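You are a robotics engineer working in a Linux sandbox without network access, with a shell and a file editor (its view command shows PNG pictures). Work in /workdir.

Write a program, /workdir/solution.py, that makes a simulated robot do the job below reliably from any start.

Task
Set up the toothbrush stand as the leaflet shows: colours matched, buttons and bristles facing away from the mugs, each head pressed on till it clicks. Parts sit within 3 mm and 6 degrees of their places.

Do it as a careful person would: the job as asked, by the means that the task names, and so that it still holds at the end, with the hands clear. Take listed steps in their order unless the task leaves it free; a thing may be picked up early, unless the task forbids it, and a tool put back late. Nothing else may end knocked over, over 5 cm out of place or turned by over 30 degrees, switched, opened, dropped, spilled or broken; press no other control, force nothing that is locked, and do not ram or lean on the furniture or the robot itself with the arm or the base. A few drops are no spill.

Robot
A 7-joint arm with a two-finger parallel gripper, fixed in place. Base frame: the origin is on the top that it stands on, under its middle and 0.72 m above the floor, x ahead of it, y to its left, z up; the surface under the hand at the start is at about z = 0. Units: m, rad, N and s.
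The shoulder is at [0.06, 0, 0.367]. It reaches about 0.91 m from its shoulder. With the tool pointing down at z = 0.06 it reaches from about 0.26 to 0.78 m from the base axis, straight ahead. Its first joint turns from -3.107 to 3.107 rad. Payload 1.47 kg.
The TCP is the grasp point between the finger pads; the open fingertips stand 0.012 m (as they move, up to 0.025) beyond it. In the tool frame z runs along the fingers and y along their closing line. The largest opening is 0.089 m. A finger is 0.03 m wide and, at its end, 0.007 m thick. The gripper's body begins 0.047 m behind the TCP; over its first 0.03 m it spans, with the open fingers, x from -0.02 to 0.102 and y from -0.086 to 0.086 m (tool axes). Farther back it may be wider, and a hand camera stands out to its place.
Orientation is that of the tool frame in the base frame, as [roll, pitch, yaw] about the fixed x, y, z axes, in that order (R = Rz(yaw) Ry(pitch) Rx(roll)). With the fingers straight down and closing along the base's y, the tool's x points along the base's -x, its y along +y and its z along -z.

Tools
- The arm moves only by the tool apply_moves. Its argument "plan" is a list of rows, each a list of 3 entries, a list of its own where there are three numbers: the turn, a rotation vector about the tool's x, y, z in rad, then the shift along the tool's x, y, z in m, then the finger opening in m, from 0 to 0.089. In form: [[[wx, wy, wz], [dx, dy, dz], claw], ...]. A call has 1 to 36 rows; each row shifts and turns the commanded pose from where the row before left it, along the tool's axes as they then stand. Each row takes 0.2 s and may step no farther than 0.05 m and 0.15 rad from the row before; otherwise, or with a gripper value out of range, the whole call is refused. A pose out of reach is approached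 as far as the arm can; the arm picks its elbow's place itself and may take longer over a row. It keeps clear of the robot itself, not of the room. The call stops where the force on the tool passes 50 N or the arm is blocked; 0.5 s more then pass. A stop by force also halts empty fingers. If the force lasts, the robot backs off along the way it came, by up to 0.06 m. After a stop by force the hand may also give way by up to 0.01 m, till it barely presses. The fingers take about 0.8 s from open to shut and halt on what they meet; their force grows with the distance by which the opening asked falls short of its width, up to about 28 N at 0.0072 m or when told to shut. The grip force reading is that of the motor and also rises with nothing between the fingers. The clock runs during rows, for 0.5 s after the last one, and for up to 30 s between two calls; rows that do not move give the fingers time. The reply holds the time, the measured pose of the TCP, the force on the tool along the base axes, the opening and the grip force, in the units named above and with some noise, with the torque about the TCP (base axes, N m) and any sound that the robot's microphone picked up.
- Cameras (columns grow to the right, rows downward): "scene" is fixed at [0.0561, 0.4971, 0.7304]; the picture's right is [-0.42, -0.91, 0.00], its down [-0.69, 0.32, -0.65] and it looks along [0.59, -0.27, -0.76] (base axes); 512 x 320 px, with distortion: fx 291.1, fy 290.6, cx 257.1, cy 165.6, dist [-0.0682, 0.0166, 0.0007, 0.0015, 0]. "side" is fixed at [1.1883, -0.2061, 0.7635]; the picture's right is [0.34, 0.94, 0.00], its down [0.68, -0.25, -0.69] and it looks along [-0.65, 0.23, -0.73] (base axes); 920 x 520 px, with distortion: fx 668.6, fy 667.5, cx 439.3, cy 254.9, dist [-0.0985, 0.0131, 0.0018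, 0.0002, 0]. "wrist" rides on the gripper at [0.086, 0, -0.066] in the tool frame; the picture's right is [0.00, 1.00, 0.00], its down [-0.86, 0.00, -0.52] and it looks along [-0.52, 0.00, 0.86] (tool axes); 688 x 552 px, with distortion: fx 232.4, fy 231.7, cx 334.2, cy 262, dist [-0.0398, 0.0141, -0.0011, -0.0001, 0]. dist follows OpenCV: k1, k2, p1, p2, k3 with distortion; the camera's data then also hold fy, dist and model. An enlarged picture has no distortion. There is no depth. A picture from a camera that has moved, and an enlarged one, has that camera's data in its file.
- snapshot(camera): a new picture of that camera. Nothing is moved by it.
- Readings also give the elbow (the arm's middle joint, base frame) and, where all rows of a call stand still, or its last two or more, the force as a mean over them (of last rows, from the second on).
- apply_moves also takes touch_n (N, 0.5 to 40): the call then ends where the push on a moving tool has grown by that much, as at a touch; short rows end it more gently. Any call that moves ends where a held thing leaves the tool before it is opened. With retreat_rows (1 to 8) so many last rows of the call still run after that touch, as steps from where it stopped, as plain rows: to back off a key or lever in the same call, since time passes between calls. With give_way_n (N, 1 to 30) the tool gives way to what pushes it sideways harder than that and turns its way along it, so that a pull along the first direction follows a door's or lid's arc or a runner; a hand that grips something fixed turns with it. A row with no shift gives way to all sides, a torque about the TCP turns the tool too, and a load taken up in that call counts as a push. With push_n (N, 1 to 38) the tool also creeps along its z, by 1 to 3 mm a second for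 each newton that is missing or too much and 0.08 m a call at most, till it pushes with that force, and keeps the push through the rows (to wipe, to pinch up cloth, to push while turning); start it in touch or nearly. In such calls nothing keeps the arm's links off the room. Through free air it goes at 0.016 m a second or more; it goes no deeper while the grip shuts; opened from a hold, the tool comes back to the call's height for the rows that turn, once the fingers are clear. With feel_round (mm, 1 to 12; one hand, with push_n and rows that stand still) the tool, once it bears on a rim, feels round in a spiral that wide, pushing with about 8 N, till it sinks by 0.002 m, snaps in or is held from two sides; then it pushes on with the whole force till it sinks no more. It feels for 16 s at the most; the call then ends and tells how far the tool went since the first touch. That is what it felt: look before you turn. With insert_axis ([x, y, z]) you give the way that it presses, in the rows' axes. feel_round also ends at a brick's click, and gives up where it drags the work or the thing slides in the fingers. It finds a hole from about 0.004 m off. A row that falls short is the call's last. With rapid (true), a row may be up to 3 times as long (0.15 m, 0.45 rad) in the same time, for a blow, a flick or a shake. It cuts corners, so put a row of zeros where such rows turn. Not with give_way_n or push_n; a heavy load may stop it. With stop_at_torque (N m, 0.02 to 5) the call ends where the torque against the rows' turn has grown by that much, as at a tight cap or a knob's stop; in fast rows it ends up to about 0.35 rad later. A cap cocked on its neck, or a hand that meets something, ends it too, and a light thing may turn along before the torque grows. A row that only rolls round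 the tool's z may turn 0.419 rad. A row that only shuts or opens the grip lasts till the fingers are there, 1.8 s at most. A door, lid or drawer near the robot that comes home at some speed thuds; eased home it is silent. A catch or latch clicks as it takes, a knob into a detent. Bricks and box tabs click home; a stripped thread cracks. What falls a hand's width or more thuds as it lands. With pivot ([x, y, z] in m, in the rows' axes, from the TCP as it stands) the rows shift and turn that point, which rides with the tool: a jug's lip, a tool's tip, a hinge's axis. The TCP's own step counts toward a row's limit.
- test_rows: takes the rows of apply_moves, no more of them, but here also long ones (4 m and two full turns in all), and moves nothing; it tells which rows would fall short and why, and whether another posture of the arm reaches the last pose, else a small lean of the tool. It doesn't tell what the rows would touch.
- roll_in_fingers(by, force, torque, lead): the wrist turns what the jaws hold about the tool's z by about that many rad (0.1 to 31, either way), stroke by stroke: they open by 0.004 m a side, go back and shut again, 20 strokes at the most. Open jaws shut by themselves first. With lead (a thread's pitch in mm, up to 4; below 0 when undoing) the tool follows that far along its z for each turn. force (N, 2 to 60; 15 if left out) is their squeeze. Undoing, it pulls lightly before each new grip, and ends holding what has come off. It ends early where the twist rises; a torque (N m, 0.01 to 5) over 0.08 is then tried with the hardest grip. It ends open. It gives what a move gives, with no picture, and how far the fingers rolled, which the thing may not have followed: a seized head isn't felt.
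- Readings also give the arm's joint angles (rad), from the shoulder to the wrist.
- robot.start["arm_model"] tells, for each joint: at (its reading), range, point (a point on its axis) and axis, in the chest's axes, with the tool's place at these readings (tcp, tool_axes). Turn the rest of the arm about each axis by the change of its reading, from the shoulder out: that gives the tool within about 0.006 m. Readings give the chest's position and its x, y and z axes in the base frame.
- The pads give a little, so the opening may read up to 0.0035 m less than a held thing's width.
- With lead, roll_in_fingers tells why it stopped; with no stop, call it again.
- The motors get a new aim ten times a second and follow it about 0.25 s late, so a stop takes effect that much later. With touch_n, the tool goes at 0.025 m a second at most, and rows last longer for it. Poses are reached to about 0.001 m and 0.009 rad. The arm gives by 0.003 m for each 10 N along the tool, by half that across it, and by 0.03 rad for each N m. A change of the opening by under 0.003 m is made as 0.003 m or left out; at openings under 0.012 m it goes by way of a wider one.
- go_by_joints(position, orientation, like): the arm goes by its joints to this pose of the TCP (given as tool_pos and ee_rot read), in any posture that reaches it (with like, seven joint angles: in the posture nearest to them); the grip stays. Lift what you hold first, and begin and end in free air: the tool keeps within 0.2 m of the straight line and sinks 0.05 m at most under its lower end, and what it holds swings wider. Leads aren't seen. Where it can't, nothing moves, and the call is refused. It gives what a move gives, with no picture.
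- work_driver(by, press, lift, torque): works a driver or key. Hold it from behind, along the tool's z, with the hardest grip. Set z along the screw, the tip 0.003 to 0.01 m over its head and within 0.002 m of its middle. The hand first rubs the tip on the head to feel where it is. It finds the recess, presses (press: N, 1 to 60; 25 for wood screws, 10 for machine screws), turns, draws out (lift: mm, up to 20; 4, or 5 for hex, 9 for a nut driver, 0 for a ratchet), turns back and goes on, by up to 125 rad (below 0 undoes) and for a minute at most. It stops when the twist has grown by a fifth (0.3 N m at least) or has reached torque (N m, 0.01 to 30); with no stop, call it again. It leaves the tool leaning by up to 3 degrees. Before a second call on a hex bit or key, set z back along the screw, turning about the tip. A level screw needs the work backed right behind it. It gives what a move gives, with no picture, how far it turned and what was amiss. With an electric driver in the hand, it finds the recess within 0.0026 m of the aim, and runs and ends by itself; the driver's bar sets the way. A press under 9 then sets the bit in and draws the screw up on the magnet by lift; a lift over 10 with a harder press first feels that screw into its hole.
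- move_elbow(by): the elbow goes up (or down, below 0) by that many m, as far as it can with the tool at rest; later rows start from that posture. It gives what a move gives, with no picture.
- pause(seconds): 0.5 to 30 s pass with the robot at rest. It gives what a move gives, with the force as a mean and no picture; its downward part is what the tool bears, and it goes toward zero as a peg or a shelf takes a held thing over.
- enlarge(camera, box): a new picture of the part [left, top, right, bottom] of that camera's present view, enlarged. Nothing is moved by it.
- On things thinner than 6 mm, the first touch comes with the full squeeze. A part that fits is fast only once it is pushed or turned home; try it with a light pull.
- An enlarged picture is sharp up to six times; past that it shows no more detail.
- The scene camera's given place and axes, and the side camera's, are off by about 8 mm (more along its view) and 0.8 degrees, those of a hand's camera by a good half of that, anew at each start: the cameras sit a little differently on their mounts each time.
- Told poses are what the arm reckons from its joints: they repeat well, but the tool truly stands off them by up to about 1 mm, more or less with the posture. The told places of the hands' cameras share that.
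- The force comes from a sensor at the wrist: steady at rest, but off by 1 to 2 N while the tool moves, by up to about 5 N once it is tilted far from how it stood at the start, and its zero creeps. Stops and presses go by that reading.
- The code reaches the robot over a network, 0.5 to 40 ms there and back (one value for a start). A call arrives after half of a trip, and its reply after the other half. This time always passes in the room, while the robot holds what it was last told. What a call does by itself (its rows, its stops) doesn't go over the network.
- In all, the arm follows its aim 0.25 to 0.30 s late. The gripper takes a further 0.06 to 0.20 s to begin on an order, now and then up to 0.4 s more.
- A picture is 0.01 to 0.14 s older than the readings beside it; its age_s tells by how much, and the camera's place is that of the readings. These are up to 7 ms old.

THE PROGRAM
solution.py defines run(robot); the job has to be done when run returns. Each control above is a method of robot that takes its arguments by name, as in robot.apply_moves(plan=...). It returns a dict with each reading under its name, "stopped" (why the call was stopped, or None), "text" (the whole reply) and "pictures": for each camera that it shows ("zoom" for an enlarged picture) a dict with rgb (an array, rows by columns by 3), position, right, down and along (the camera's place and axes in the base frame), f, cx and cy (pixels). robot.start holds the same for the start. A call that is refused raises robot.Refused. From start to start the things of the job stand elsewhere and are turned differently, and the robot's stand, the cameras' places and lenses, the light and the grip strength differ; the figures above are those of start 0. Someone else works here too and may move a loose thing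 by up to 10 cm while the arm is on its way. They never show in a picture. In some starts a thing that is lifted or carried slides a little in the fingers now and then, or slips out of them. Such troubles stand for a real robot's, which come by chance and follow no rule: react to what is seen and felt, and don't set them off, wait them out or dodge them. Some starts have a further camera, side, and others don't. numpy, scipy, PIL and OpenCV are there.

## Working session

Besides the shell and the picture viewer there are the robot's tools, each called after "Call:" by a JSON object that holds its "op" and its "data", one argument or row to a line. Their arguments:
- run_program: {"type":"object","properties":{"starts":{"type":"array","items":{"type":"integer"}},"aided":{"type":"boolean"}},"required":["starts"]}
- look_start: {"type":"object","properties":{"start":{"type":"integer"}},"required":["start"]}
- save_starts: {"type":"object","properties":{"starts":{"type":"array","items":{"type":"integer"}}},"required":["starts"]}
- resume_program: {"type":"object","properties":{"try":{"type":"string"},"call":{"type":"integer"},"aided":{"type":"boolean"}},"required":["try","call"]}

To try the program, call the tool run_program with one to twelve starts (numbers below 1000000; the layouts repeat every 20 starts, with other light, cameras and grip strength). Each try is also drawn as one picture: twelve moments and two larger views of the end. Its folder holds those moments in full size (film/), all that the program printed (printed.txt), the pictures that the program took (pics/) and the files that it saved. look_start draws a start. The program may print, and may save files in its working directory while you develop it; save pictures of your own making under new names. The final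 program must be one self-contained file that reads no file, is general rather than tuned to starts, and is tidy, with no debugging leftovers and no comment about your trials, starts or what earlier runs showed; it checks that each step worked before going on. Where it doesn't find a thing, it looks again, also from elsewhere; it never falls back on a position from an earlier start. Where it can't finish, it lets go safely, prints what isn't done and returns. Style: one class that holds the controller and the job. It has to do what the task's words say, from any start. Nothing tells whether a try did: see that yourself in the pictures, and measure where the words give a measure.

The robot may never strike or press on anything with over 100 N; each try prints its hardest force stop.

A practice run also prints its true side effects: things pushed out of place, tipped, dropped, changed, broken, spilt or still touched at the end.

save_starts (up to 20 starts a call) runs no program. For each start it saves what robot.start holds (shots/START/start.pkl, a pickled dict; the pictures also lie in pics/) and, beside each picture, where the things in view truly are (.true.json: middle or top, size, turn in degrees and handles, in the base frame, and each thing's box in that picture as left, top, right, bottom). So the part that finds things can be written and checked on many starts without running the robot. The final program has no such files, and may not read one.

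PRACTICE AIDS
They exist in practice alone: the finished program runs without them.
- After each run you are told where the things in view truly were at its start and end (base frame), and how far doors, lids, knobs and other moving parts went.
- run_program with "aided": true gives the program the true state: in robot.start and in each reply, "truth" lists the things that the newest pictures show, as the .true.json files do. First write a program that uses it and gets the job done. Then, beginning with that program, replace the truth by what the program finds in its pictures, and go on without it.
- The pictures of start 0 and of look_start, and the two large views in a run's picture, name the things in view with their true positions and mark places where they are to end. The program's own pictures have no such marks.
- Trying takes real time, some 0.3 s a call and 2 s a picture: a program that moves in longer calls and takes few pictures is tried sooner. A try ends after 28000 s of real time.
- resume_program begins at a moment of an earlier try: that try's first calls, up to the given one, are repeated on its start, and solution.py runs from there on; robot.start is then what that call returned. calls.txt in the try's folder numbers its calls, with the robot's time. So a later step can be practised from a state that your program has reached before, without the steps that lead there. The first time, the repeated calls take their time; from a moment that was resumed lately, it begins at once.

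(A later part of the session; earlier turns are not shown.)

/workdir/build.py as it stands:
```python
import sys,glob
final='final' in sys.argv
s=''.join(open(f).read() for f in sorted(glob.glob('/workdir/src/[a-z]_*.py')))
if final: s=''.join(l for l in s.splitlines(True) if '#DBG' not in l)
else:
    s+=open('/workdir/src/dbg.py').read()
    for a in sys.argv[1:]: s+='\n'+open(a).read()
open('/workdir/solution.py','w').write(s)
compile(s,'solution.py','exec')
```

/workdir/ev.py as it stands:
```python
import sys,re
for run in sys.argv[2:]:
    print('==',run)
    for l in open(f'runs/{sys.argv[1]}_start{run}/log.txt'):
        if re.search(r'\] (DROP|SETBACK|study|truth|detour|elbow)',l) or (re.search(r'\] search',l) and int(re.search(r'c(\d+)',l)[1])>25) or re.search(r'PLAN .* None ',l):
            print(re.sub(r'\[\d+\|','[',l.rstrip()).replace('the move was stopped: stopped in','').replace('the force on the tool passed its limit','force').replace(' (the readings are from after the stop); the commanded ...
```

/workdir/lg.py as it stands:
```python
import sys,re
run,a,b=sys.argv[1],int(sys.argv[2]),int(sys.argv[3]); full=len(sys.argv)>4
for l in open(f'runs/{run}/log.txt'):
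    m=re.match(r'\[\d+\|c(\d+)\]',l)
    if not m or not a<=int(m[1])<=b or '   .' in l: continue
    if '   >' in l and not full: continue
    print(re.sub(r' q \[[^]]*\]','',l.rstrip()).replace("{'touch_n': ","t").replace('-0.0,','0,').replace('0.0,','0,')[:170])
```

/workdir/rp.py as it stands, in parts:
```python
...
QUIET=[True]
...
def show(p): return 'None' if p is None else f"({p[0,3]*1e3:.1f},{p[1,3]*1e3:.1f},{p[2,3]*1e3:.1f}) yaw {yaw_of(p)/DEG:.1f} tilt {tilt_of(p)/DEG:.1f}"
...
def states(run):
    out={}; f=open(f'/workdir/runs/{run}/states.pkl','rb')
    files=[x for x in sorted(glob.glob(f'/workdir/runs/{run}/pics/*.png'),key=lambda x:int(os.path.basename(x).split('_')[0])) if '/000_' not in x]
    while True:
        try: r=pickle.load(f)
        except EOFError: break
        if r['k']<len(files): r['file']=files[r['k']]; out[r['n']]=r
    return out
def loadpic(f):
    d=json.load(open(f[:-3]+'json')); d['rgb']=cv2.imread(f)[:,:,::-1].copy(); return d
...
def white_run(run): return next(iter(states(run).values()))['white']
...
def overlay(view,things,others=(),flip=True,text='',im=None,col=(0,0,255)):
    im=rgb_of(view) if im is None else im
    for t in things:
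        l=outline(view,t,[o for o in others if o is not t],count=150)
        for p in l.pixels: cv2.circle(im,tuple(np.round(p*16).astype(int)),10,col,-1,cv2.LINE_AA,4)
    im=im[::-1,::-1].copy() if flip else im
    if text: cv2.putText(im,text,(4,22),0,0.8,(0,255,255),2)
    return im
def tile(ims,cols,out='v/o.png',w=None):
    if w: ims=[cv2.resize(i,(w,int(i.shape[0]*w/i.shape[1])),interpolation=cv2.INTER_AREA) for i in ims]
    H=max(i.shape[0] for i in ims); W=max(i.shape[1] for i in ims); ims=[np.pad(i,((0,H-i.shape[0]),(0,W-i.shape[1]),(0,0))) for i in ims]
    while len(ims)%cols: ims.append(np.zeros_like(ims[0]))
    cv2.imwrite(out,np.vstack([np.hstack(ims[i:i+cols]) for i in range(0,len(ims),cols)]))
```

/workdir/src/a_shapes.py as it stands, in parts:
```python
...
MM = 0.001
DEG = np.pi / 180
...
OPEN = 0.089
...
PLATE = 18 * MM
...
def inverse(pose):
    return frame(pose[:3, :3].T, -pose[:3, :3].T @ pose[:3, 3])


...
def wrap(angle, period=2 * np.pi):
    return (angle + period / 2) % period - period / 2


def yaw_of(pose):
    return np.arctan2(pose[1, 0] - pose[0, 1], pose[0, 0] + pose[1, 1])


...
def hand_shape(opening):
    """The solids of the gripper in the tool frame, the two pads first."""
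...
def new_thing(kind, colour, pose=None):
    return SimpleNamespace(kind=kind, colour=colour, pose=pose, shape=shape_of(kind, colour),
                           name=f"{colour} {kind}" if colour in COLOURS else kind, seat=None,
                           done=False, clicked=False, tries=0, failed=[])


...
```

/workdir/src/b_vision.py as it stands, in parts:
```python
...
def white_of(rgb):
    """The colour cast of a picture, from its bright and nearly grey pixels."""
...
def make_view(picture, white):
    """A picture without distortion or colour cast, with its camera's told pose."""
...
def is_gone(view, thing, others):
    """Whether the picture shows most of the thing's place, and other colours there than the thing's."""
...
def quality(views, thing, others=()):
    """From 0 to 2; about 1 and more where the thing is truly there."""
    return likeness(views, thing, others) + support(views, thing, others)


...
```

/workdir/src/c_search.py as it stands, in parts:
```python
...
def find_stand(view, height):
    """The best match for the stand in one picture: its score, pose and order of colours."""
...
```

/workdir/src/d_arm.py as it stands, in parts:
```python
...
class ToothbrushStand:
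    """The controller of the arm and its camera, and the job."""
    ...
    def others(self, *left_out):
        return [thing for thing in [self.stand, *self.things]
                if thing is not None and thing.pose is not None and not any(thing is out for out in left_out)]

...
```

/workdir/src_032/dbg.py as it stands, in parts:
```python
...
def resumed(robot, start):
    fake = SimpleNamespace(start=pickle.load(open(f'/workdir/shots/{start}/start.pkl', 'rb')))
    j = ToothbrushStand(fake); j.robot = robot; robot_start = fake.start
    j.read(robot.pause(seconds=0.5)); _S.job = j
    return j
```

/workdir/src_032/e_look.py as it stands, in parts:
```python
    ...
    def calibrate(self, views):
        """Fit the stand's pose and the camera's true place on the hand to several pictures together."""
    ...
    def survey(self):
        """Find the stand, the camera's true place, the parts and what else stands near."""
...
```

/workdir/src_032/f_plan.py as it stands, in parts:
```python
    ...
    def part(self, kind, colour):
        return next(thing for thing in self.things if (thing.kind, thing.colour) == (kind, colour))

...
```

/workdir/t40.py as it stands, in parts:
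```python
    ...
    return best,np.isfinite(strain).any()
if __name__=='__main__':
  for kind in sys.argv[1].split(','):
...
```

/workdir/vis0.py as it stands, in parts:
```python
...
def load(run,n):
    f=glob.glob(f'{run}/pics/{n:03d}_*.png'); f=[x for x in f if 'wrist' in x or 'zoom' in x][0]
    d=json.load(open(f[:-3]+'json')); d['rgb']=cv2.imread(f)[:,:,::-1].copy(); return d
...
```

View /workdir/v/o.png

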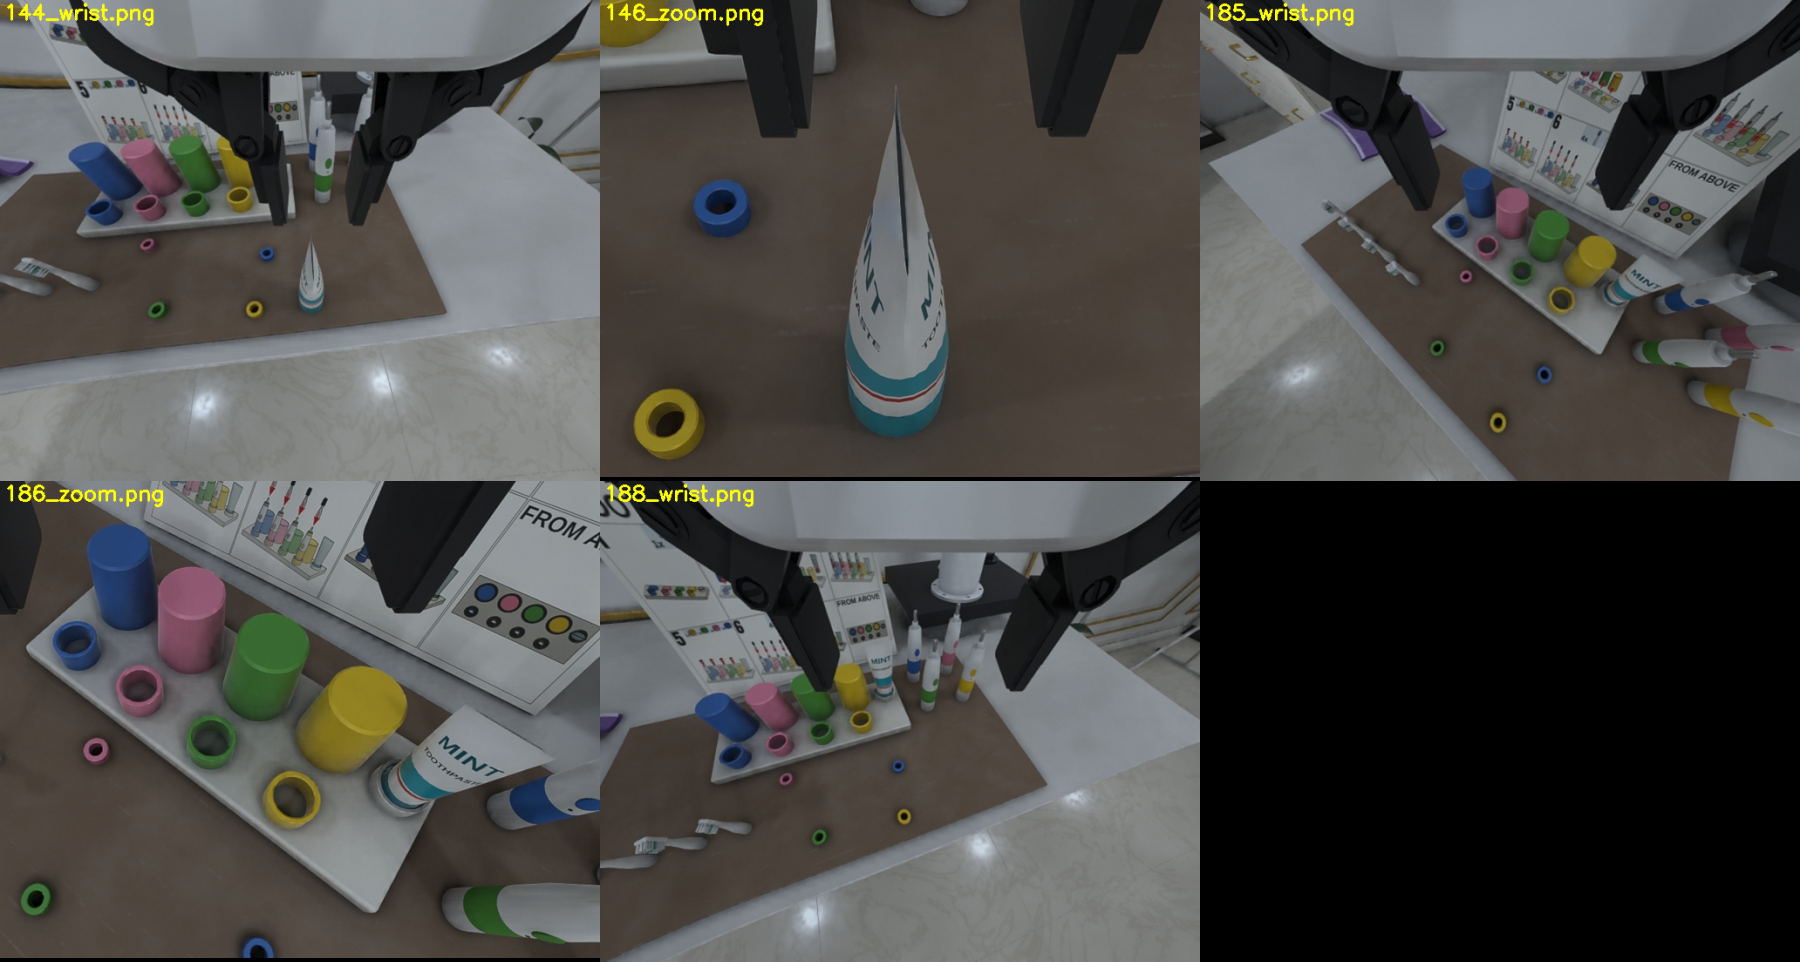

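```bash
cd /workdir && python - <<'E'
import cv2,glob,os,numpy as np
from rp import tile
out=[]
for d in sorted(glob.glob('runs/03*_start*')+glob.glob('runs/02*_start*')+glob.glob('runs/01*_start*')):
    fs=sorted(glob.glob(d+'/pics/*wrist.png'),key=lambda x:int(os.path.basename(x).split('_')[0]))
    if len(fs)<8: continue
    v=[]
    for f in fs[:8]:
        im=cv2.imread(f); g=im.mean(2); v.append((np.percentile(g,90),np.median(g[-60:,250:440])))
    v=np.array(v); out.append((v[1:,0].mean(),d[5:],v[:,0].round().tolist(),v[:,1].round().tolist()))
for o in sorted(out)[:14]+sorted(out)[30:33]+sorted(out)[-8:]: print(round(o[0]),*o[1:])
fs=sorted(glob.glob('runs/033_start803/pics/*.png'),key=lambda x:int(os.path.basename(x).split('_')[0]))
ims=[]
for f in fs:
    if int(os.path.basename(f).split('_')[0]) in (168,169,173,174,192,195,199,201,202):
        im=cv2.imread(f)[::-1,::-1].copy(); cv2.putText(im,os.path.basename(f),(4,22),0,0.8,(0,255,255),2); ims.append(im)
tile(ims,4,'v/o.png',480)
E
```

```text
147 033_start803 [152.0, 142.0, 157.0, 147.0, 136.0, 145.0, 153.0, 147.0] [107.0, 144.0, 113.0, 129.0, 142.0, 136.0, 161.0, 152.0]
149 028_start615 [127.0, 146.0, 146.0, 152.0, 149.0, 151.0, 146.0, 154.0] [102.0, 142.0, 105.0, 138.0, 149.0, 141.0, 141.0, 155.0]
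157 033_start819 [159.0, 155.0, 150.0, 159.0, 157.0, 151.0, 168.0, 161.0] [132.0, 152.0, 115.0, 127.0, 153.0, 123.0, 146.0, 132.0]
163 025_start510 [163.0, 151.0, 164.0, 167.0, 148.0, 169.0, 168.0, 172.0] [116.0, 139.0, 120.0, 148.0, 144.0, 142.0, 183.0, 149.0]
166 032_start716 [170.0, 184.0, 164.0, 158.0, 166.0, 161.0, 165.0, 162.0] [155.0, 124.0, 130.0, 131.0, 70.0, 128.0, 152.0, 148.0]
166 027_start510 [163.0, 146.0, 154.0, 165.0, 168.0, 158.0, 169.0, 204.0] [153.0, 123.0, 157.0, 123.0, 149.0, 154.0, 142.0, 221.0]
168 033_start817 [169.0, 152.0, 167.0, 164.0, 170.0, 174.0, 176.0, 169.0] [142.0, 141.0, 114.0, 134.0, 165.0, 150.0, 181.0, 147.0]
168 028_start610 [167.0, 165.0, 171.0, 171.0, 169.0, 162.0, 180.0, 160.0] [112.0, 158.0, 130.0, 135.0, 146.0, 124.0, 159.0, 129.0]
169 033_start807 [147.0, 173.0, 171.0, 170.0, 153.0, 171.0, 176.0, 168.0] [121.0, 169.0, 127.0, 151.0, 149.0, 140.0, 172.0, 154.0]
171 033_start812 [172.0, 175.0, 166.0, 175.0, 180.0, 162.0, 161.0, 178.0] [128.0, 172.0, 130.0, 155.0, 184.0, 134.0, 152.0, 160.0]
171 025_start507 [183.0, 162.0, 180.0, 171.0, 174.0, 176.0, 176.0, 160.0] [161.0, 156.0, 130.0, 145.0, 168.0, 150.0, 179.0, 147.0]
173 033_start816 [147.0, 164.0, 178.0, 168.0, 170.0, 179.0, 174.0, 174.0] [114.0, 154.0, 127.0, 134.0, 146.0, 145.0, 172.0, 145.0]
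174 028_start604 [175.0, 171.0, 175.0, 161.0, 187.0, 178.0, 185.0, 161.0] [134.0, 166.0, 126.0, 124.0, 189.0, 150.0, 180.0, 137.0]
174 025_start511 [162.0, 174.0, 168.0, 169.0, 189.0, 157.0, 190.0, 172.0] [151.0, 177.0, 153.0, 150.0, 197.0, 152.0, 197.0, 168.0]
193 032_start709 [166.0, 188.0, 198.0, 205.0, 195.0, 189.0, 193.0, 183.0] [125.0, 183.0, 148.0, 194.0, 191.0, 166.0, 191.0, 182.0]
194 033_start800 [177.0, 199.0, 172.0, 210.0, 198.0, 195.0, 193.0, 186.0] [148.0, 198.0, 147.0, 215.0, 182.0, 182.0, 200.0, 186.0]
194 032_start708 [197.0, 191.0, 205.0, 196.0, 192.0, 186.0, 203.0, 185.0] [145.0, 156.0, 153.0, 159.0, 166.0, 133.0, 152.0, 135.0]
207 032_start705 [203.0, 198.0, 222.0, 200.0, 206.0, 223.0, 210.0, 187.0] [171.0, 203.0, 173.0, 159.0, 215.0, 192.0, 199.0, 156.0]
208 032_start718 [215.0, 211.0, 215.0, 215.0, 204.0, 199.0, 204.0, 206.0] [190.0, 206.0, 160.0, 215.0, 174.0, 184.0, 201.0, 205.0]
209 028_start612 [215.0, 212.0, 223.0, 217.0, 210.0, 206.0, 199.0, 195.0] [171.0, 220.0, 176.0, 185.0, 227.0, 167.0, 186.0, 175.0]
209 025_start505 [218.0, 231.0, 207.0, 199.0, 211.0, 197.0, 208.0, 212.0] [162.0, 243.0, 167.0, 162.0, 225.0, 161.0, 179.0, 169.0]
213 025_start509 [177.0, 205.0, 230.0, 204.0, 208.0, 211.0, 202.0, 228.0] [138.0, 172.0, 155.0, 163.0, 176.0, 165.0, 193.0, 194.0]
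220 033_start818 [218.0, 223.0, 222.0, 235.0, 209.0, 219.0, 228.0, 207.0] [196.0, 207.0, 163.0, 229.0, 181.0, 204.0, 231.0, 205.0]
222 028_start614 [216.0, 220.0, 226.0, 221.0, 220.0, 227.0, 223.0, 219.0] [170.0, 219.0, 169.0, 186.0, 229.0, 206.0, 221.0, 206.0]
225 025_start515 [226.0, 213.0, 217.0, 219.0, 236.0, 214.0, 239.0, 236.0] [167.0, 214.0, 152.0, 210.0, 190.0, 179.0, 240.0, 221.0]
```

View /workdir/v/o.png

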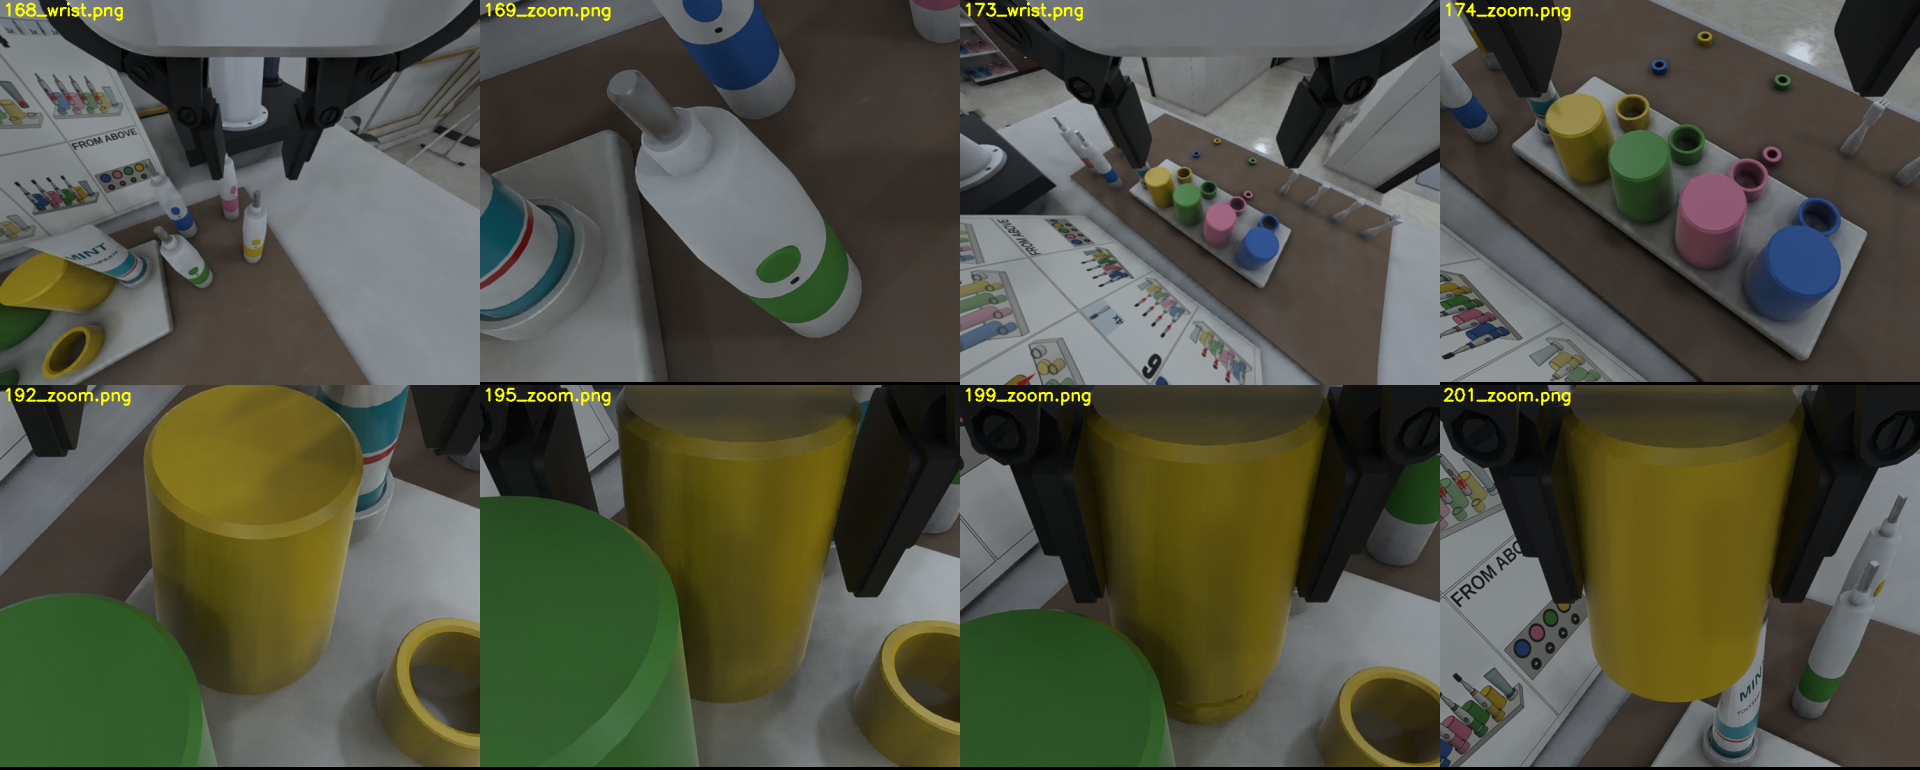

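```bash
cd /workdir && cp -r src src_033 && python build.py
```

```text
(no output)
```

Call:
{"op": "run_program", "data": {
  "starts": [803,817]
}}

```text
start 803: the program ran to its end; ended at 973 s after 573 calls; force stops 0; side effects: none; picture: runs/034_start803/film.png
truly, at the start (base frame, m): blue tooth mug middle [0.195, -0.703, 0.044], turned -55.0 degrees; blue toothbrush handle middle [0.225, -0.17, 0.084], turned 95.0 degrees; blue marker ring middle [0.42, -0.267, 0.013], turned -158.0 degrees; pink tooth mug middle [0.225, -0.605, 0.044], turned 90.0 degrees; pink toothbrush handle middle [0.225, -0.09, 0.084], turned 107.0 degrees; pink marker ring middle [0.383, -0.447, 0.013], turned 45.0 degrees; green tooth mug middle [0.339, -0.717, 0.044], turned 180.0 degrees; green toothbrush handle middle [0.31, -0.17, 0.084], turned 104.0 degrees; green marker ring middle [0.487, -0.405, 0.013], turned 162.0 degrees; yellow tooth mug middle [0.312, -0.627, 0.044], turned 61.0 degrees; yellow toothbrush handle middle [0.31, -0.09, 0.084], turned 73.0 degrees; yellow marker ring middle [0.499, -0.283, 0.013], turned -100.0 degrees; stand-up toothpaste middle [0.495, -0.212, 0.068], turned -4.0 degrees; brush head middle [0.442, -0.689, 0.046], turned 111.0 degrees; brush head middle [0.442, -0.631, 0.046], turned 76.0 degrees; brush head middle [0.442, -0.57, 0.046], turned 104.0 degrees
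truly, at the end (base frame, m): blue tooth mug middle [0.262, -0.515, 0.062], turned -39.0 degrees; blue toothbrush handle middle [0.328, -0.516, 0.101], turned 90.0 degrees; blue marker ring middle [0.328, -0.515, 0.153], turned -170.0 degrees; pink tooth mug middle [0.263, -0.444, 0.062], turned 106.0 degrees; pink toothbrush handle middle [0.328, -0.444, 0.101], turned 90.0 degrees; pink marker ring middle [0.327, -0.444, 0.153], turned 47.0 degrees; green tooth mug middle [0.263, -0.375, 0.062], turned 135.0 degrees; green toothbrush handle middle [0.328, -0.376, 0.101], turned 90.0 degrees; green marker ring middle [0.328, -0.376, 0.153], turned 146.0 degrees; yellow tooth mug middle [0.262, -0.305, 0.062], turned 31.0 degrees; yellow toothbrush handle middle [0.328, -0.305, 0.101], turned 90.0 degrees; yellow marker ring middle [0.328, -0.305, 0.153], turned -175.0 degrees; stand-up toothpaste middle [0.271, -0.247, 0.086], turned 89.0 degrees; brush head middle [0.33, -0.516, 0.196], turned 91.0 degrees; brush head middle [0.33, -0.305, 0.196], turned 89.0 degrees; brush head middle [0.33, -0.376, 0.196], turned 91.0 degrees
The stand is set up.

start 817: the program ran to its end; ended at 999 s after 563 calls; force stops 2, the hardest at 50 N; side effects: none; picture: runs/034_start817/film.png
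truly, at the start (base frame, m): blue tooth mug middle [0.686, -0.297, 0.044], turned 136.0 degrees; blue toothbrush handle middle [0.315, 0.074, 0.084], turned 140.0 degrees; blue marker ring middle [0.515, 0.11, 0.013], turned -18.0 degrees; pink tooth mug middle [0.711, -0.144, 0.044], turned -43.0 degrees; pink toothbrush handle middle [0.258, 0.131, 0.084], turned 152.0 degrees; pink marker ring middle [0.596, 0.176, 0.013], turned -21.0 degrees; green tooth mug middle [0.809, -0.194, 0.044], turned 134.0 degrees; green toothbrush handle middle [0.375, 0.134, 0.084], turned 149.0 degrees; green marker ring middle [0.664, -0.05, 0.013], turned 32.0 degrees; yellow tooth mug middle [0.67, 0.076, 0.044], turned 49.0 degrees; yellow toothbrush handle middle [0.318, 0.191, 0.084], turned 118.0 degrees; yellow marker ring middle [0.545, 0.077, 0.013], turned -92.0 degrees; stand-up toothpaste middle [0.443, 0.271, 0.068], turned 49.0 degrees; brush head middle [0.835, -0.14, 0.046], turned 156.0 degrees; brush head middle [0.794, -0.098, 0.046], turned 121.0 degrees; brush head middle [0.751, -0.055, 0.046], turned 149.0 degrees
truly, at the end (base frame, m): blue tooth mug middle [0.586, -0.142, 0.062], turned 151.0 degrees; blue toothbrush handle middle [0.631, -0.096, 0.101], turned 135.0 degrees; blue marker ring middle [0.631, -0.096, 0.153], turned -36.0 degrees; pink tooth mug middle [0.537, -0.094, 0.062], turned -44.0 degrees; pink toothbrush handle middle [0.582, -0.048, 0.101], turned 135.0 degrees; pink marker ring middle [0.583, -0.047, 0.153], turned 32.0 degrees; green tooth mug middle [0.486, -0.043, 0.062], turned 44.0 degrees; green toothbrush handle middle [0.533, 0.002, 0.101], turned 135.0 degrees; green marker ring middle [0.533, 0.002, 0.153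], turned 0.0 degrees; yellow tooth mug middle [0.437, 0.005, 0.062], turned 49.0 degrees; yellow toothbrush handle middle [0.484, 0.052, 0.101], turned 135.0 degrees; yellow marker ring middle [0.484, 0.052, 0.153], turned -96.0 degrees; stand-up toothpaste middle [0.4, 0.051, 0.086], turned 135.0 degrees; brush head middle [0.633, -0.095, 0.196], turned 136.0 degrees; brush head middle [0.485, 0.053, 0.196], turned 134.0 degrees; brush head middle [0.534, 0.004, 0.196], turned 137.0 degrees
the green ring is not seen as it should be in the fingers
The stand is set up.
```

```bash
cd /workdir && cp final_033.py solution.py && python lg.py 034_start803 0 30 | cut -c1-190; python ev.py 034 803 817; grep -h "\] cal" runs/03[24]*/log.txt runs/028*/log.txt | cut -c1-160; for w in load sight placed seat; do echo $w; grep "\] $w " runs/034_start803/log.txt | sed -E 's/\[[-0-9., ]+\] //2' | awk '{for(i=3;i<=NF;i++) if($i ~ /^[0-9.]+$/){printf "%s%s:%s ", $3,($4 ~ /^[a-z]/? $4:""), $i; break}}'; echo; done
```

```text
[30|c19] stand 0.18125
[30|c19] cal [ 3.64 -2.41  1.74] [-0.65  0.23 -0.19] (327.0,-410.5,26.0) yaw 90.2 tilt 0.0 0.9953125000000002
[30|c19] search blue mug None 1.77 (196.2,-704.2,8.0) yaw -0.0 tilt 0.0
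[30|c19] search pink mug None 1.55 (225.3,-606.0,8.0) yaw 0.0 tilt 0.0
[30|c19] search green mug None 1.81 (339.7,-716.9,8.0) yaw 0.0 tilt 0.0
[30|c19] search yellow mug None 1.66 (312.5,-627.4,8.0) yaw 0.0 tilt 0.0
[30|c19] search blue handle None 1.6 (223.1,-170.5,8.0) yaw 94.8 tilt 0.0
[30|c19] search pink handle None 1.29 (222.5,-90.3,8.0) yaw 108.5 tilt 0.0
[30|c19] search green handle None 1.6 (308.5,-170.6,8.0) yaw 104.8 tilt 0.0
[30|c19] search yellow handle None 1.4 (308.4,-91.6,8.0) yaw 72.9 tilt 0.0
[30|c19] search blue ring None 1.99 (418.5,-266.7,8.0) yaw -0.0 tilt 0.0
[30|c19] search pink ring None 1.58 (382.6,-446.9,8.0) yaw 0.0 tilt 0.0
[30|c19] search green ring None 1.91 (486.5,-404.3,8.0) yaw -0.0 tilt 0.0
[30|c19] search yellow ring None 1.81 (497.5,-282.5,8.0) yaw 0.0 tilt 0.0
[30|c19] search tube None 1.6 (493.5,-212.1,8.0) yaw -3.3 tilt 0.0
[30|c19] search head None 1.39 (440.7,-630,8.0) yaw 79.9 tilt 0.0
[30|c19] search head None 1.36 (440.2,-509.9,8.0) yaw 76.6 tilt 0.0
[30|c19] search head None 1.23 (440.6,-569.9,8.0) yaw 109.1 tilt 0.0
[30|c19] search head None 1.15 (440.7,-690.1,8.0) yaw 115.7 tilt 0.0
[30|c19] PLAN blue mug blue 0.1 lean -0.1 heading 105 (262.4,-515.7,26.0) yaw 15.2 tilt 0.0
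[69|c23] sight blue mug 1.51 (194.3,-704.6,8.0) yaw -0.0 tilt 0.0 d[-1.8, -0.4, -0.0] r[0, 0, -0.0]
[74|c26] sight blue mug 1.39 (194.5,-704.8,8.0) yaw -0.0 tilt 0.0 d[0.2, -0.2, -0.0] r[0, 0, 0.0]
[77|c29] load blue mug 1.67 1.67 (194.9,-704.2,29.5) yaw -0.1 tilt 1.1 change d[-0.7, -0.2, 0.7] r[-0.9, -0.6, -0.0]
== 803
== 817
[c116] elbow 0.0987546406536145
[c287] SETBACK the green ring is not seen as it should be in the fingers
[c308] search green ring None 1.86 (650.8,78.7,8.0) yaw 0.0 tilt 0.0
[30|c19] cal [ 3.91 -2.36  2.83] [0.26 0.16 0.39] (521.9,-58.8,26.0) yaw 134.8 tilt 0.0 0.9992187499999999
[31|c19] cal [-4.6   0.77 -0.74] [-0.4   0.17  0.71] (329.5,-410.2,26.0) yaw 89.7 tilt 0.0 0.9984375
[31|c19] cal [-1.91 -2.4   3.31] [-0.08 -0.19  0.08] (486.4,48.6,26.0) yaw 134.9 tilt 0.0 0.9992187499999999
[31|c19] cal [  0.82  -4.12 -10.17] [-0.21 -0.14  0.51] (487.3,-22.1,26.0) yaw 134.8 tilt 0.0 1.0
[30|c19] cal [ 2.23 -4.4   6.94] [-0.07 -0.22 -0.04] (486.8,-22.4,26.0) yaw 134.9 tilt 0.0 1.0
[30|c19] cal [-0.23  1.02 -5.6 ] [ 0.1   0.27 -0.12] (521.9,-58.8,26.0) yaw 135.0 tilt 0.0 1.0
[30|c19] cal [-0.69 -0.23  5.62] [-0.26  0.55 -0.6 ] (488.1,47.5,26.0) yaw 135.9 tilt 0.0 0.9984375
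[30|c19] cal [ 2.35 -0.2   6.54] [-0.46 -0.12 -0.14] (557.6,-22.8,26.0) yaw 135.1 tilt 0.0 1.0
[30|c19] cal [ 0.32 -0.08  4.89] [-0.24  0.13  0.32] (485.8,-93.2,26.0) yaw 135.1 tilt 0.0 1.0
[30|c19] cal [-1.1  -0.14 -9.82] [-0.04 -0.47  0.14] (486.3,-21.9,26.0) yaw 134.6 tilt 0.0 0.9992187499999999
[31|c19] cal [ 3.05 -0.6  16.99] [ 0.53  0.05 -0.4 ] (556.6,-23.1,26.0) yaw 135.4 tilt 0.0 1.0
[31|c19] cal [ 0.9   0.34 -5.62] [-0.32  0.06  0.62] (509.7,228.6,26.0) yaw 179.9 tilt 0.0 1.0
[30|c19] cal [ 3.64 -2.41  1.74] [-0.65  0.23 -0.19] (327.0,-410.5,26.0) yaw 90.2 tilt 0.0 0.9953125000000002
[30|c19] cal [ 3.46 -1.49 -1.45] [-0.53 -0.33  0.04] (558.7,-22.9,26.0) yaw 134.6 tilt 0.0 1.0
[29|c19] cal [-2.31 -1.98  3.09] [-0.29  0.18  0.45] (521.5,-57.0,26.0) yaw 135.0 tilt 0.0 1.0
[29|c19] cal [ 0.81  4.69 -1.28] [-0.11  0.08 -0.34] (328.7,-310.3,26.0) yaw 90.2 tilt 0.0 0.9992187499999999
[30|c19] cal [1.75 2.59 4.46] [-0.1   0.21  0.49] (522.2,14.2,26.0) yaw 134.9 tilt 0.0 0.9968750000000001
[30|c19] cal [-0.59 -1.76  3.72] [-0.73  0.37  0.03] (521.3,-58.7,26.0) yaw 135.2 tilt 0.0 0.9992187499999999
[30|c19] cal [-0.61 -1.72  3.92] [-0.29  0.   -0.2 ] (327.6,-309.1,26.0) yaw 90.1 tilt 0.0 1.0
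[30|c19] cal [2.64 3.48 9.04] [-0.03 -0.1   0.57] (557.2,-21.4,26.0) yaw 134.6 tilt 0.0 0.9953124999999999
[30|c19] cal [ 3.91  0.18 -3.4 ] [ 0.3  -0.05 -0.26] (485.8,-22.4,26.0) yaw 135.3 tilt 0.0 1.0
[30|c19] cal [ 7.34 -2.98 -7.36] [ 0.22 -0.18  0.17] (521.9,-128.8,26.0) yaw 135.0 tilt 0.0 1.0
[30|c19] cal [ 0.29 -0.87 -2.16] [-0.4  -0.54 -0.57] (558.1,-22.7,26.0) yaw 135.4 tilt 0.0 1.0
[30|c19] cal [-1.28 -1.94 -2.32] [ 0.3  -0.56  0.35] (557.7,-21.5,26.0) yaw 134.6 tilt 0.0 0.9992187499999999
[31|c19] cal [ 2.2   1.14 -6.56] [-0.07 -0.25  0.29] (509.0,228.1,26.0) yaw 179.5 tilt 0.0 1.0
[30|c19] cal [ 2.64 -2.05 -7.94] [ 0.08 -0.01 -0.18] (487.0,-22.2,26.0) yaw 135.0 tilt 0.0 1.0
load
bluemug:1.67 bluemug:1.6 bluemug:1.66 yellowmug:1.69 yellowmug:1.72 yellowmug:1.65 pinkmug:1.67 pinkmug:1.63 pinkmug:1.61 greenmug:1.68 greenmug:1.7 greenmug:1.33 tube:1.44 tube:1.45 tube:1.41 yellowhandle:1.5 yellowhandle:1.52 yellowhandle:1.61 greenhandle:1.55 greenhandle:1.51 greenhandle:1.57 pinkhandle:1.49 pinkhandle:1.58 pinkhandle:1.61 bluehandle:1.34 bluehandle:1.56 bluehandle:1.62 greenring:1.65 greenring:1.46 greenring:1.52 bluering:1.62 bluering:1.59 bluering:1.44 yellowring:1.53 yellowring:1.43 yellowring:1.53 yellowring:1.51 pinkring:1.28 pinkring:1.68 pinkring:1.54 pinkring:1.47 head:1.02 head:1.02 head:1.04 head:1.02 head:0.51 head:0.72 head:0.73 head:0.7 head:0.67 head:0.75 head:0.75 head:0.71 head:1.47 head:1.49 head:1.55 head:1.56 head:0.79 head:0.74 head:1.0 head:0.85 
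sight
bluemug:1.51 bluemug:1.39 yellowmug:1.56 yellowmug:1.13 pinkmug:1.48 pinkmug:1.01 greenmug:1.56 greenmug:1.43 tube:1.62 tube:1.4 yellowhandle:1.53 yellowhandle:1.37 greenhandle:1.63 greenhandle:1.42 pinkhandle:1.53 pinkhandle:1.29 bluehandle:1.45 bluehandle:1.33 greenring:1.82 greenring:1.55 bluering:1.81 bluering:1.46 yellowring:1.85 yellowring:1.74 pinkring:1.66 pinkring:1.38 head:1.43 head:1.23 head:1.07 head:1.45 head:0.99 head:0.96 head:1.31 head:1.54 head:1.35 head:1.45 head:0.44 
placed
bluemug:1.73 yellowmug:1.82 pinkmug:1.56 greenmug:1.41 tube:1.33 yellowhandle:1.63 greenhandle:1.68 pinkhandle:1.71 bluehandle:1.66 greenring:1.53 bluering:1.7 yellowring:1.75 pinkring:1.54 head:1.17 head:1.18 head:1.59 head:1.55 head:1.47 head:1.63 head:1.15 head:1.13 head:1.6 head:1.49 head:1.63 
seat
stand:1.73 stand:1.83 stand:1.49 stand:1.68 stand:1.78 stand:1.79 stand:1.78 stand:1.79 stand:1.7 greenhandle:1.63 bluehandle:1.54 yellowhandle:1.62 pinkhandle:1.75 yellowhandle:1.35 greenhandle:1.56 greenhandle:1.5 greenhandle:1.55 bluehandle:1.11 pinkhandle:1.48 
```

Call:
{"op": "save_starts", "data": {
  "starts": [803]
}}

```text
shots/803: start.pkl, pics/000_scene.true.json, pics/000_wrist.true.json, pics/000_side.true.json
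```

```bash
cd /workdir && cat > t44.py <<'E'
from rp import *
def pics(run):
    fs=sorted(glob.glob(f'runs/{run}/pics/*.png'),key=lambda x:int(os.path.basename(x).split('_')[0]))
    return {int(os.path.basename(f).split('_')[0]):f for f in fs if '/000_' not in f}
def replay(run,start):
    st=pickle.load(open(f'shots/{start}/start.pkl','rb'))
    st['pictures']={k:loadpic(f'runs/{run}/pics/000_{k}.png') for k in st['pictures']}
    j=ToothbrushStand(SimpleNamespace(start=st)); P=pics(run); order=list(P); j.at=0
    def view(n,opening=OPEN):
        v=make_view(loadpic(P[n]),j.white); j.tool=v.told@inverse(j.mount); v.pose=v.told@j.correction; v.n=n
        v.hand=[SimpleNamespace(pose=j.tool,shape=hand_shape(round(opening,3)))]; return v
    def look(at=None):
        n=order[j.at]; j.at+=1; assert ('zoom' in P[n])==(at is not None),(n,at is None); return view(n)
    j.look=look; j.view=view; j.order=order
    j.unfold=j.travel=j.follow=lambda g:None; j.route=lambda g:True
    return j
if __name__=='__main__':
    QUIET[0]=False
    j=replay('033_start803',803); print(j.white); j.survey()
    t=j.part('handle','green'); w=j.view(168,0.043); z=j.view(169,0.043); o=j.others(t)
    print('gone',is_gone(w,t,o),'q',quality([z],t,o), show(t.pose))
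    tile([overlay(w,[t],o),overlay(z,[t],o),(z.masks['white'][::-1,::-1,None]*np.ones(3)*255).astype(np.uint8),(w.masks['white'][::-1,::-1,None]*np.ones(3)*255).astype(np.uint8)],4,'v/o.png',480)
    print(white_run('034_start803'))
E
time python t44.py
```

```text
[0.9708 1.0045 1.0235]
stand 0.18046874999999998
cal [ 2.64 -2.84  1.6 ] [-0.71  0.4  -0.88] (327.0,-410.3,26.0) yaw 91.0 tilt 0.0 0.9929687500000001
search blue mug None 1.55 (199.6,-705.8,8.0) yaw 0.0 tilt 0.0
search pink mug None 1.31 (227.6,-607.0,8.0) yaw -0.0 tilt 0.0
search green mug None 1.52 (343.3,-716.4,8.0) yaw -0.0 tilt 0.0
search yellow mug None 1.4 (315.0,-627.4,8.0) yaw -0.0 tilt 0.0
search blue handle None 1.51 (220.3,-171.8,8.0) yaw 95.5 tilt 0.0
search pink handle None 1.25 (218.3,-91.1,8.0) yaw 109.0 tilt 0.0
search green handle None 1.5 (305.6,-170.7,8.0) yaw 105.3 tilt 0.0
search yellow handle None 1.34 (304.3,-91.4,8.0) yaw 74.6 tilt 0.0
search blue ring None 1.85 (416.5,-265.6,8.0) yaw -0.0 tilt 0.0
search pink ring None 1.36 (382.9,-446.1,8.0) yaw -0.0 tilt 0.0
search green ring None 1.72 (486.1,-402.3,8.0) yaw 0.0 tilt 0.0
search yellow ring None 1.71 (495.9,-280.4,8.0) yaw 0.0 tilt 0.0
search tube None 1.48 (490.9,-210.1,8.0) yaw 173.8 tilt 0.0
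search head None 1.2 (443.3,-628.3,8.0) yaw 82.2 tilt 0.0
search head None 1.09 (440.9,-508.1,8.0) yaw 76.3 tilt 0.0
search head None 1.16 (442.0,-568.3,8.0) yaw 99.6 tilt 0.0
search head None 1.1 (444.4,-688.4,8.0) yaw 111.0 tilt 0.0
gone True q 0.08167916374497132 (305.6,-170.7,8.0) yaw 105.3 tilt 0.0
[0.9708 1.0045 1.0235]
real	0m56.248s
user	1m0.260s
sys	0m1.508s
```

View /workdir/v/o.png

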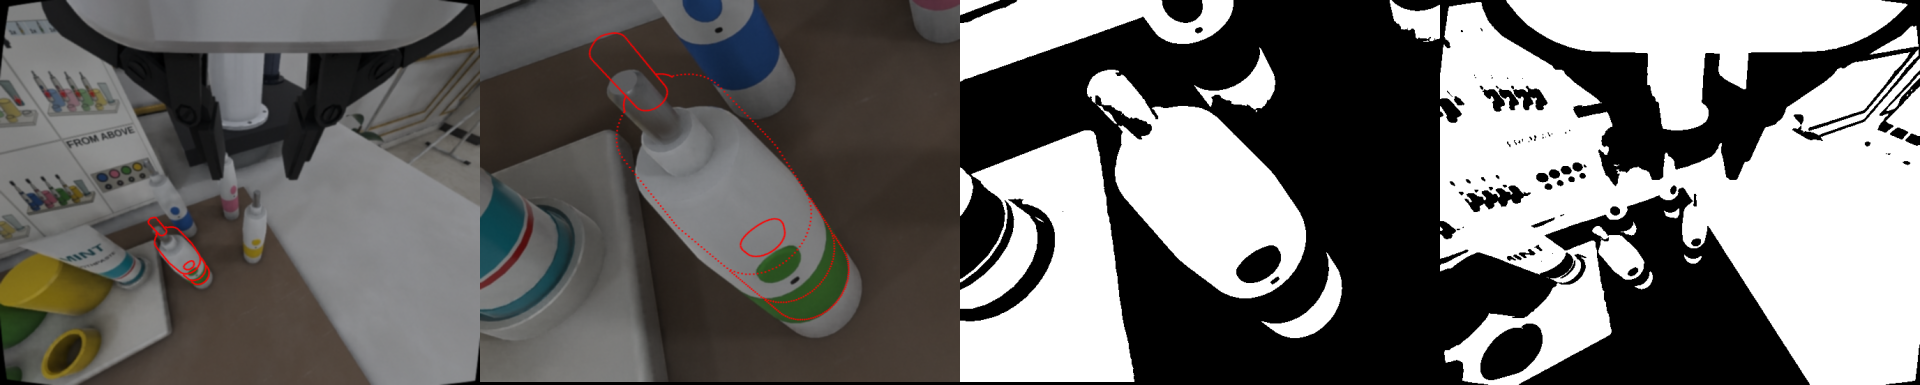

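```bash
cd /workdir && cat > t45.py <<'E'
from t44 import *
L=pickle.load(open('layouts.pkl','rb'))
def setup(run):
    P=pics(run); order=list(P)
    j=ToothbrushStand.__new__(ToothbrushStand); j.things=[]; j.correction=np.eye(4); j.mat=8*MM
    j.white=white_of(loadpic(f'runs/{run}/pics/000_wrist.png')['rgb'])
    mount=states('034_start803')[min(states('034_start803'))]['mount']
    vs=[]; 
    for n in order[:11]:
        v=make_view(loadpic(P[n]),j.white); v.zoom='zoom' in P[n]
        v.hand=[SimpleNamespace(pose=v.told@inverse(mount),shape=hand_shape(OPEN))]; vs.append(v)
    return j,vs
def cal(j,vs,pose,order,use):
    j.stand=new_thing('stand',order,pose); j.surveyed=pose; j.correction=np.eye(4)
    for v in vs: v.pose=v.told
    for u in use: j.calibrate(u)
    return j.stand.pose
if __name__=='__main__':
  runs=sorted(glob.glob('runs/03[234]_start*')+glob.glob('runs/028_start*')+glob.glob('runs/025_start*'))
  for run in [r[5:] for r in runs][int(sys.argv[1])::2]:
    if not os.path.exists(f'runs/{run}/pics/000_wrist.png'): continue
    j,vs=setup(run); true=L[int(run.split('start')[1])%20][0]
    if [v.zoom for v in vs]!=[0,0,1,0,0,1,0,1,0,1,0]: print(run,'other order'); continue
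    s,pose,order=find_stand(vs[0],j.mat+PLATE); close=[v for v in vs if v.zoom]; wide=[v for v in vs if not v.zoom]
    out=[]
    for use in ([close],[close+[vs[3],vs[10]]],[close+[vs[0],vs[3],vs[10]]],[close+wide]):
        p=cal(j,vs,pose,order,use); out.append((wrap(yaw_of(p)-yaw_of(true))/DEG,np.linalg.norm(p[:2,3]-true[:2,3])*1e3))
    print(run,*['%.2f %.1f'%o for o in out],flush=True)
E
export OMP_NUM_THREADS=1 OPENBLAS_NUM_THREADS=1; (timeout 500 python t45.py 0 > d1.txt 2>&1 &); timeout 500 python t45.py 1 > d2.txt 2>&1; sleep 8; cat d1.txt d2.txt | sort; cat d1.txt d2.txt | grep -v other | python -c "
import sys,numpy as np
a=np.array([l.split()[1:] for l in sys.stdin],float); print('rms',np.sqrt((a**2).mean(0)).round(2),'max',abs(a).max(0))"
```

```text
025_start500 0.06 2.6 0.33 2.7 0.34 2.7 0.32 2.7
025_start501 0.16 2.0 0.20 2.0 0.21 2.0 0.20 2.0
025_start503 -0.15 0.5 0.01 0.5 0.01 0.5 0.00 0.5
025_start505 -0.11 0.8 0.19 0.9 0.19 0.9 0.19 0.9
025_start506 0.01 1.8 0.07 1.9 0.09 1.9 0.07 1.9
025_start507 0.27 2.2 0.33 2.2 0.33 2.2 0.33 2.3
025_start508 0.13 1.6 0.15 1.6 0.15 1.6 0.14 1.6
025_start509 0.35 2.2 0.30 2.2 0.30 2.2 0.30 2.2
025_start510 -0.14 1.5 0.01 1.6 0.01 1.6 0.00 1.6
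025_start511 0.58 0.3 0.13 0.2 0.13 0.2 0.13 0.2
025_start513 -0.18 1.4 -0.26 1.4 -0.25 1.4 -0.25 1.3
025_start515 0.26 1.1 0.21 1.1 0.22 1.1 0.22 1.1
028_start600 0.26 2.0 0.30 2.0 0.29 2.0 0.28 2.0
028_start602 0.24 1.0 0.01 1.0 0.02 1.0 0.02 1.1
028_start604 -0.08 1.6 0.16 1.7 0.16 1.7 0.16 1.7
028_start607 0.46 0.4 0.21 0.5 0.21 0.5 0.21 0.5
028_start610 0.12 0.9 0.11 0.9 0.12 0.9 0.11 0.9
028_start612 -0.45 1.5 0.04 1.6 0.03 1.6 0.03 1.6
028_start614 0.32 0.6 0.27 0.6 0.25 0.6 0.25 0.6
028_start615 0.22 1.4 0.35 1.5 0.35 1.5 0.35 1.5
028_start616 0.15 1.2 -0.26 1.3 -0.25 1.3 -0.25 1.3
028_start617 -0.44 1.5 0.06 1.7 0.06 1.7 0.05 1.7
028_start618 -0.47 1.1 -0.03 1.2 -0.01 1.2 -0.02 1.2
028_start619 0.05 1.1 0.00 1.1 0.01 1.1 0.00 1.1
032_start701 0.04 1.0 0.21 1.0 0.22 1.0 0.21 1.0
032_start703 -0.26 1.8 0.02 1.8 0.04 1.8 0.03 1.8
032_start705 -0.09 0.6 -0.03 0.6 -0.03 0.6 -0.04 0.6
032_start706 -0.21 1.4 0.00 1.4 0.02 1.4 0.01 1.4
032_start708 -0.13 0.8 0.03 0.9 0.03 0.9 0.02 0.9
032_start709 0.26 1.0 0.28 1.0 0.28 1.0 0.27 1.0
032_start711 0.86 2.1 0.10 2.2 0.10 2.2 0.10 2.2
032_start712 0.07 0.5 0.06 0.5 0.06 0.5 0.06 0.5
032_start713 -0.09 1.2 -0.23 1.2 -0.23 1.2 -0.23 1.2
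032_start714 -0.41 1.0 0.02 1.1 0.02 1.1 0.02 1.0
032_start716 0.11 1.9 -0.15 1.9 -0.16 1.9 -0.16 1.9
032_start718 -0.12 0.9 -0.07 0.9 -0.06 0.9 -0.07 0.9
033_start800 0.15 0.9 0.23 0.9 0.23 0.9 0.22 0.9
033_start802 -0.25 1.2 0.04 1.3 0.05 1.3 0.05 1.3
033_start803 0.97 0.8 -0.09 1.0 -0.07 1.0 -0.08 1.0
033_start804 0.04 0.6 0.16 0.6 0.18 0.6 0.17 0.6
033_start807 0.62 2.0 0.36 2.0 0.36 2.0 0.34 2.0
033_start812 -0.11 1.4 0.06 1.4 0.06 1.4 0.05 1.5
033_start815 0.07 1.2 0.26 1.2 0.28 1.2 0.26 1.2
033_start816 -0.54 1.8 -0.31 1.8 -0.29 1.8 -0.30 1.7
033_start817 -0.21 1.6 -0.17 1.6 -0.15 1.6 -0.17 1.6
033_start818 -0.24 1.2 -0.08 1.2 -0.07 1.2 -0.08 1.2
033_start819 0.15 0.2 -0.01 0.2 -0.01 0.2 -0.02 0.2
034_start803 0.23 0.9 -0.09 0.9 -0.10 0.9 -0.11 0.9
034_start817 -0.36 1.6 -0.13 1.6 -0.12 1.6 -0.13 1.6
rms [0.32 1.38 0.18 1.41 0.18 1.41 0.18 1.41] max [0.97 2.6  0.36 2.7  0.36 2.7  0.35 2.7 ]
```

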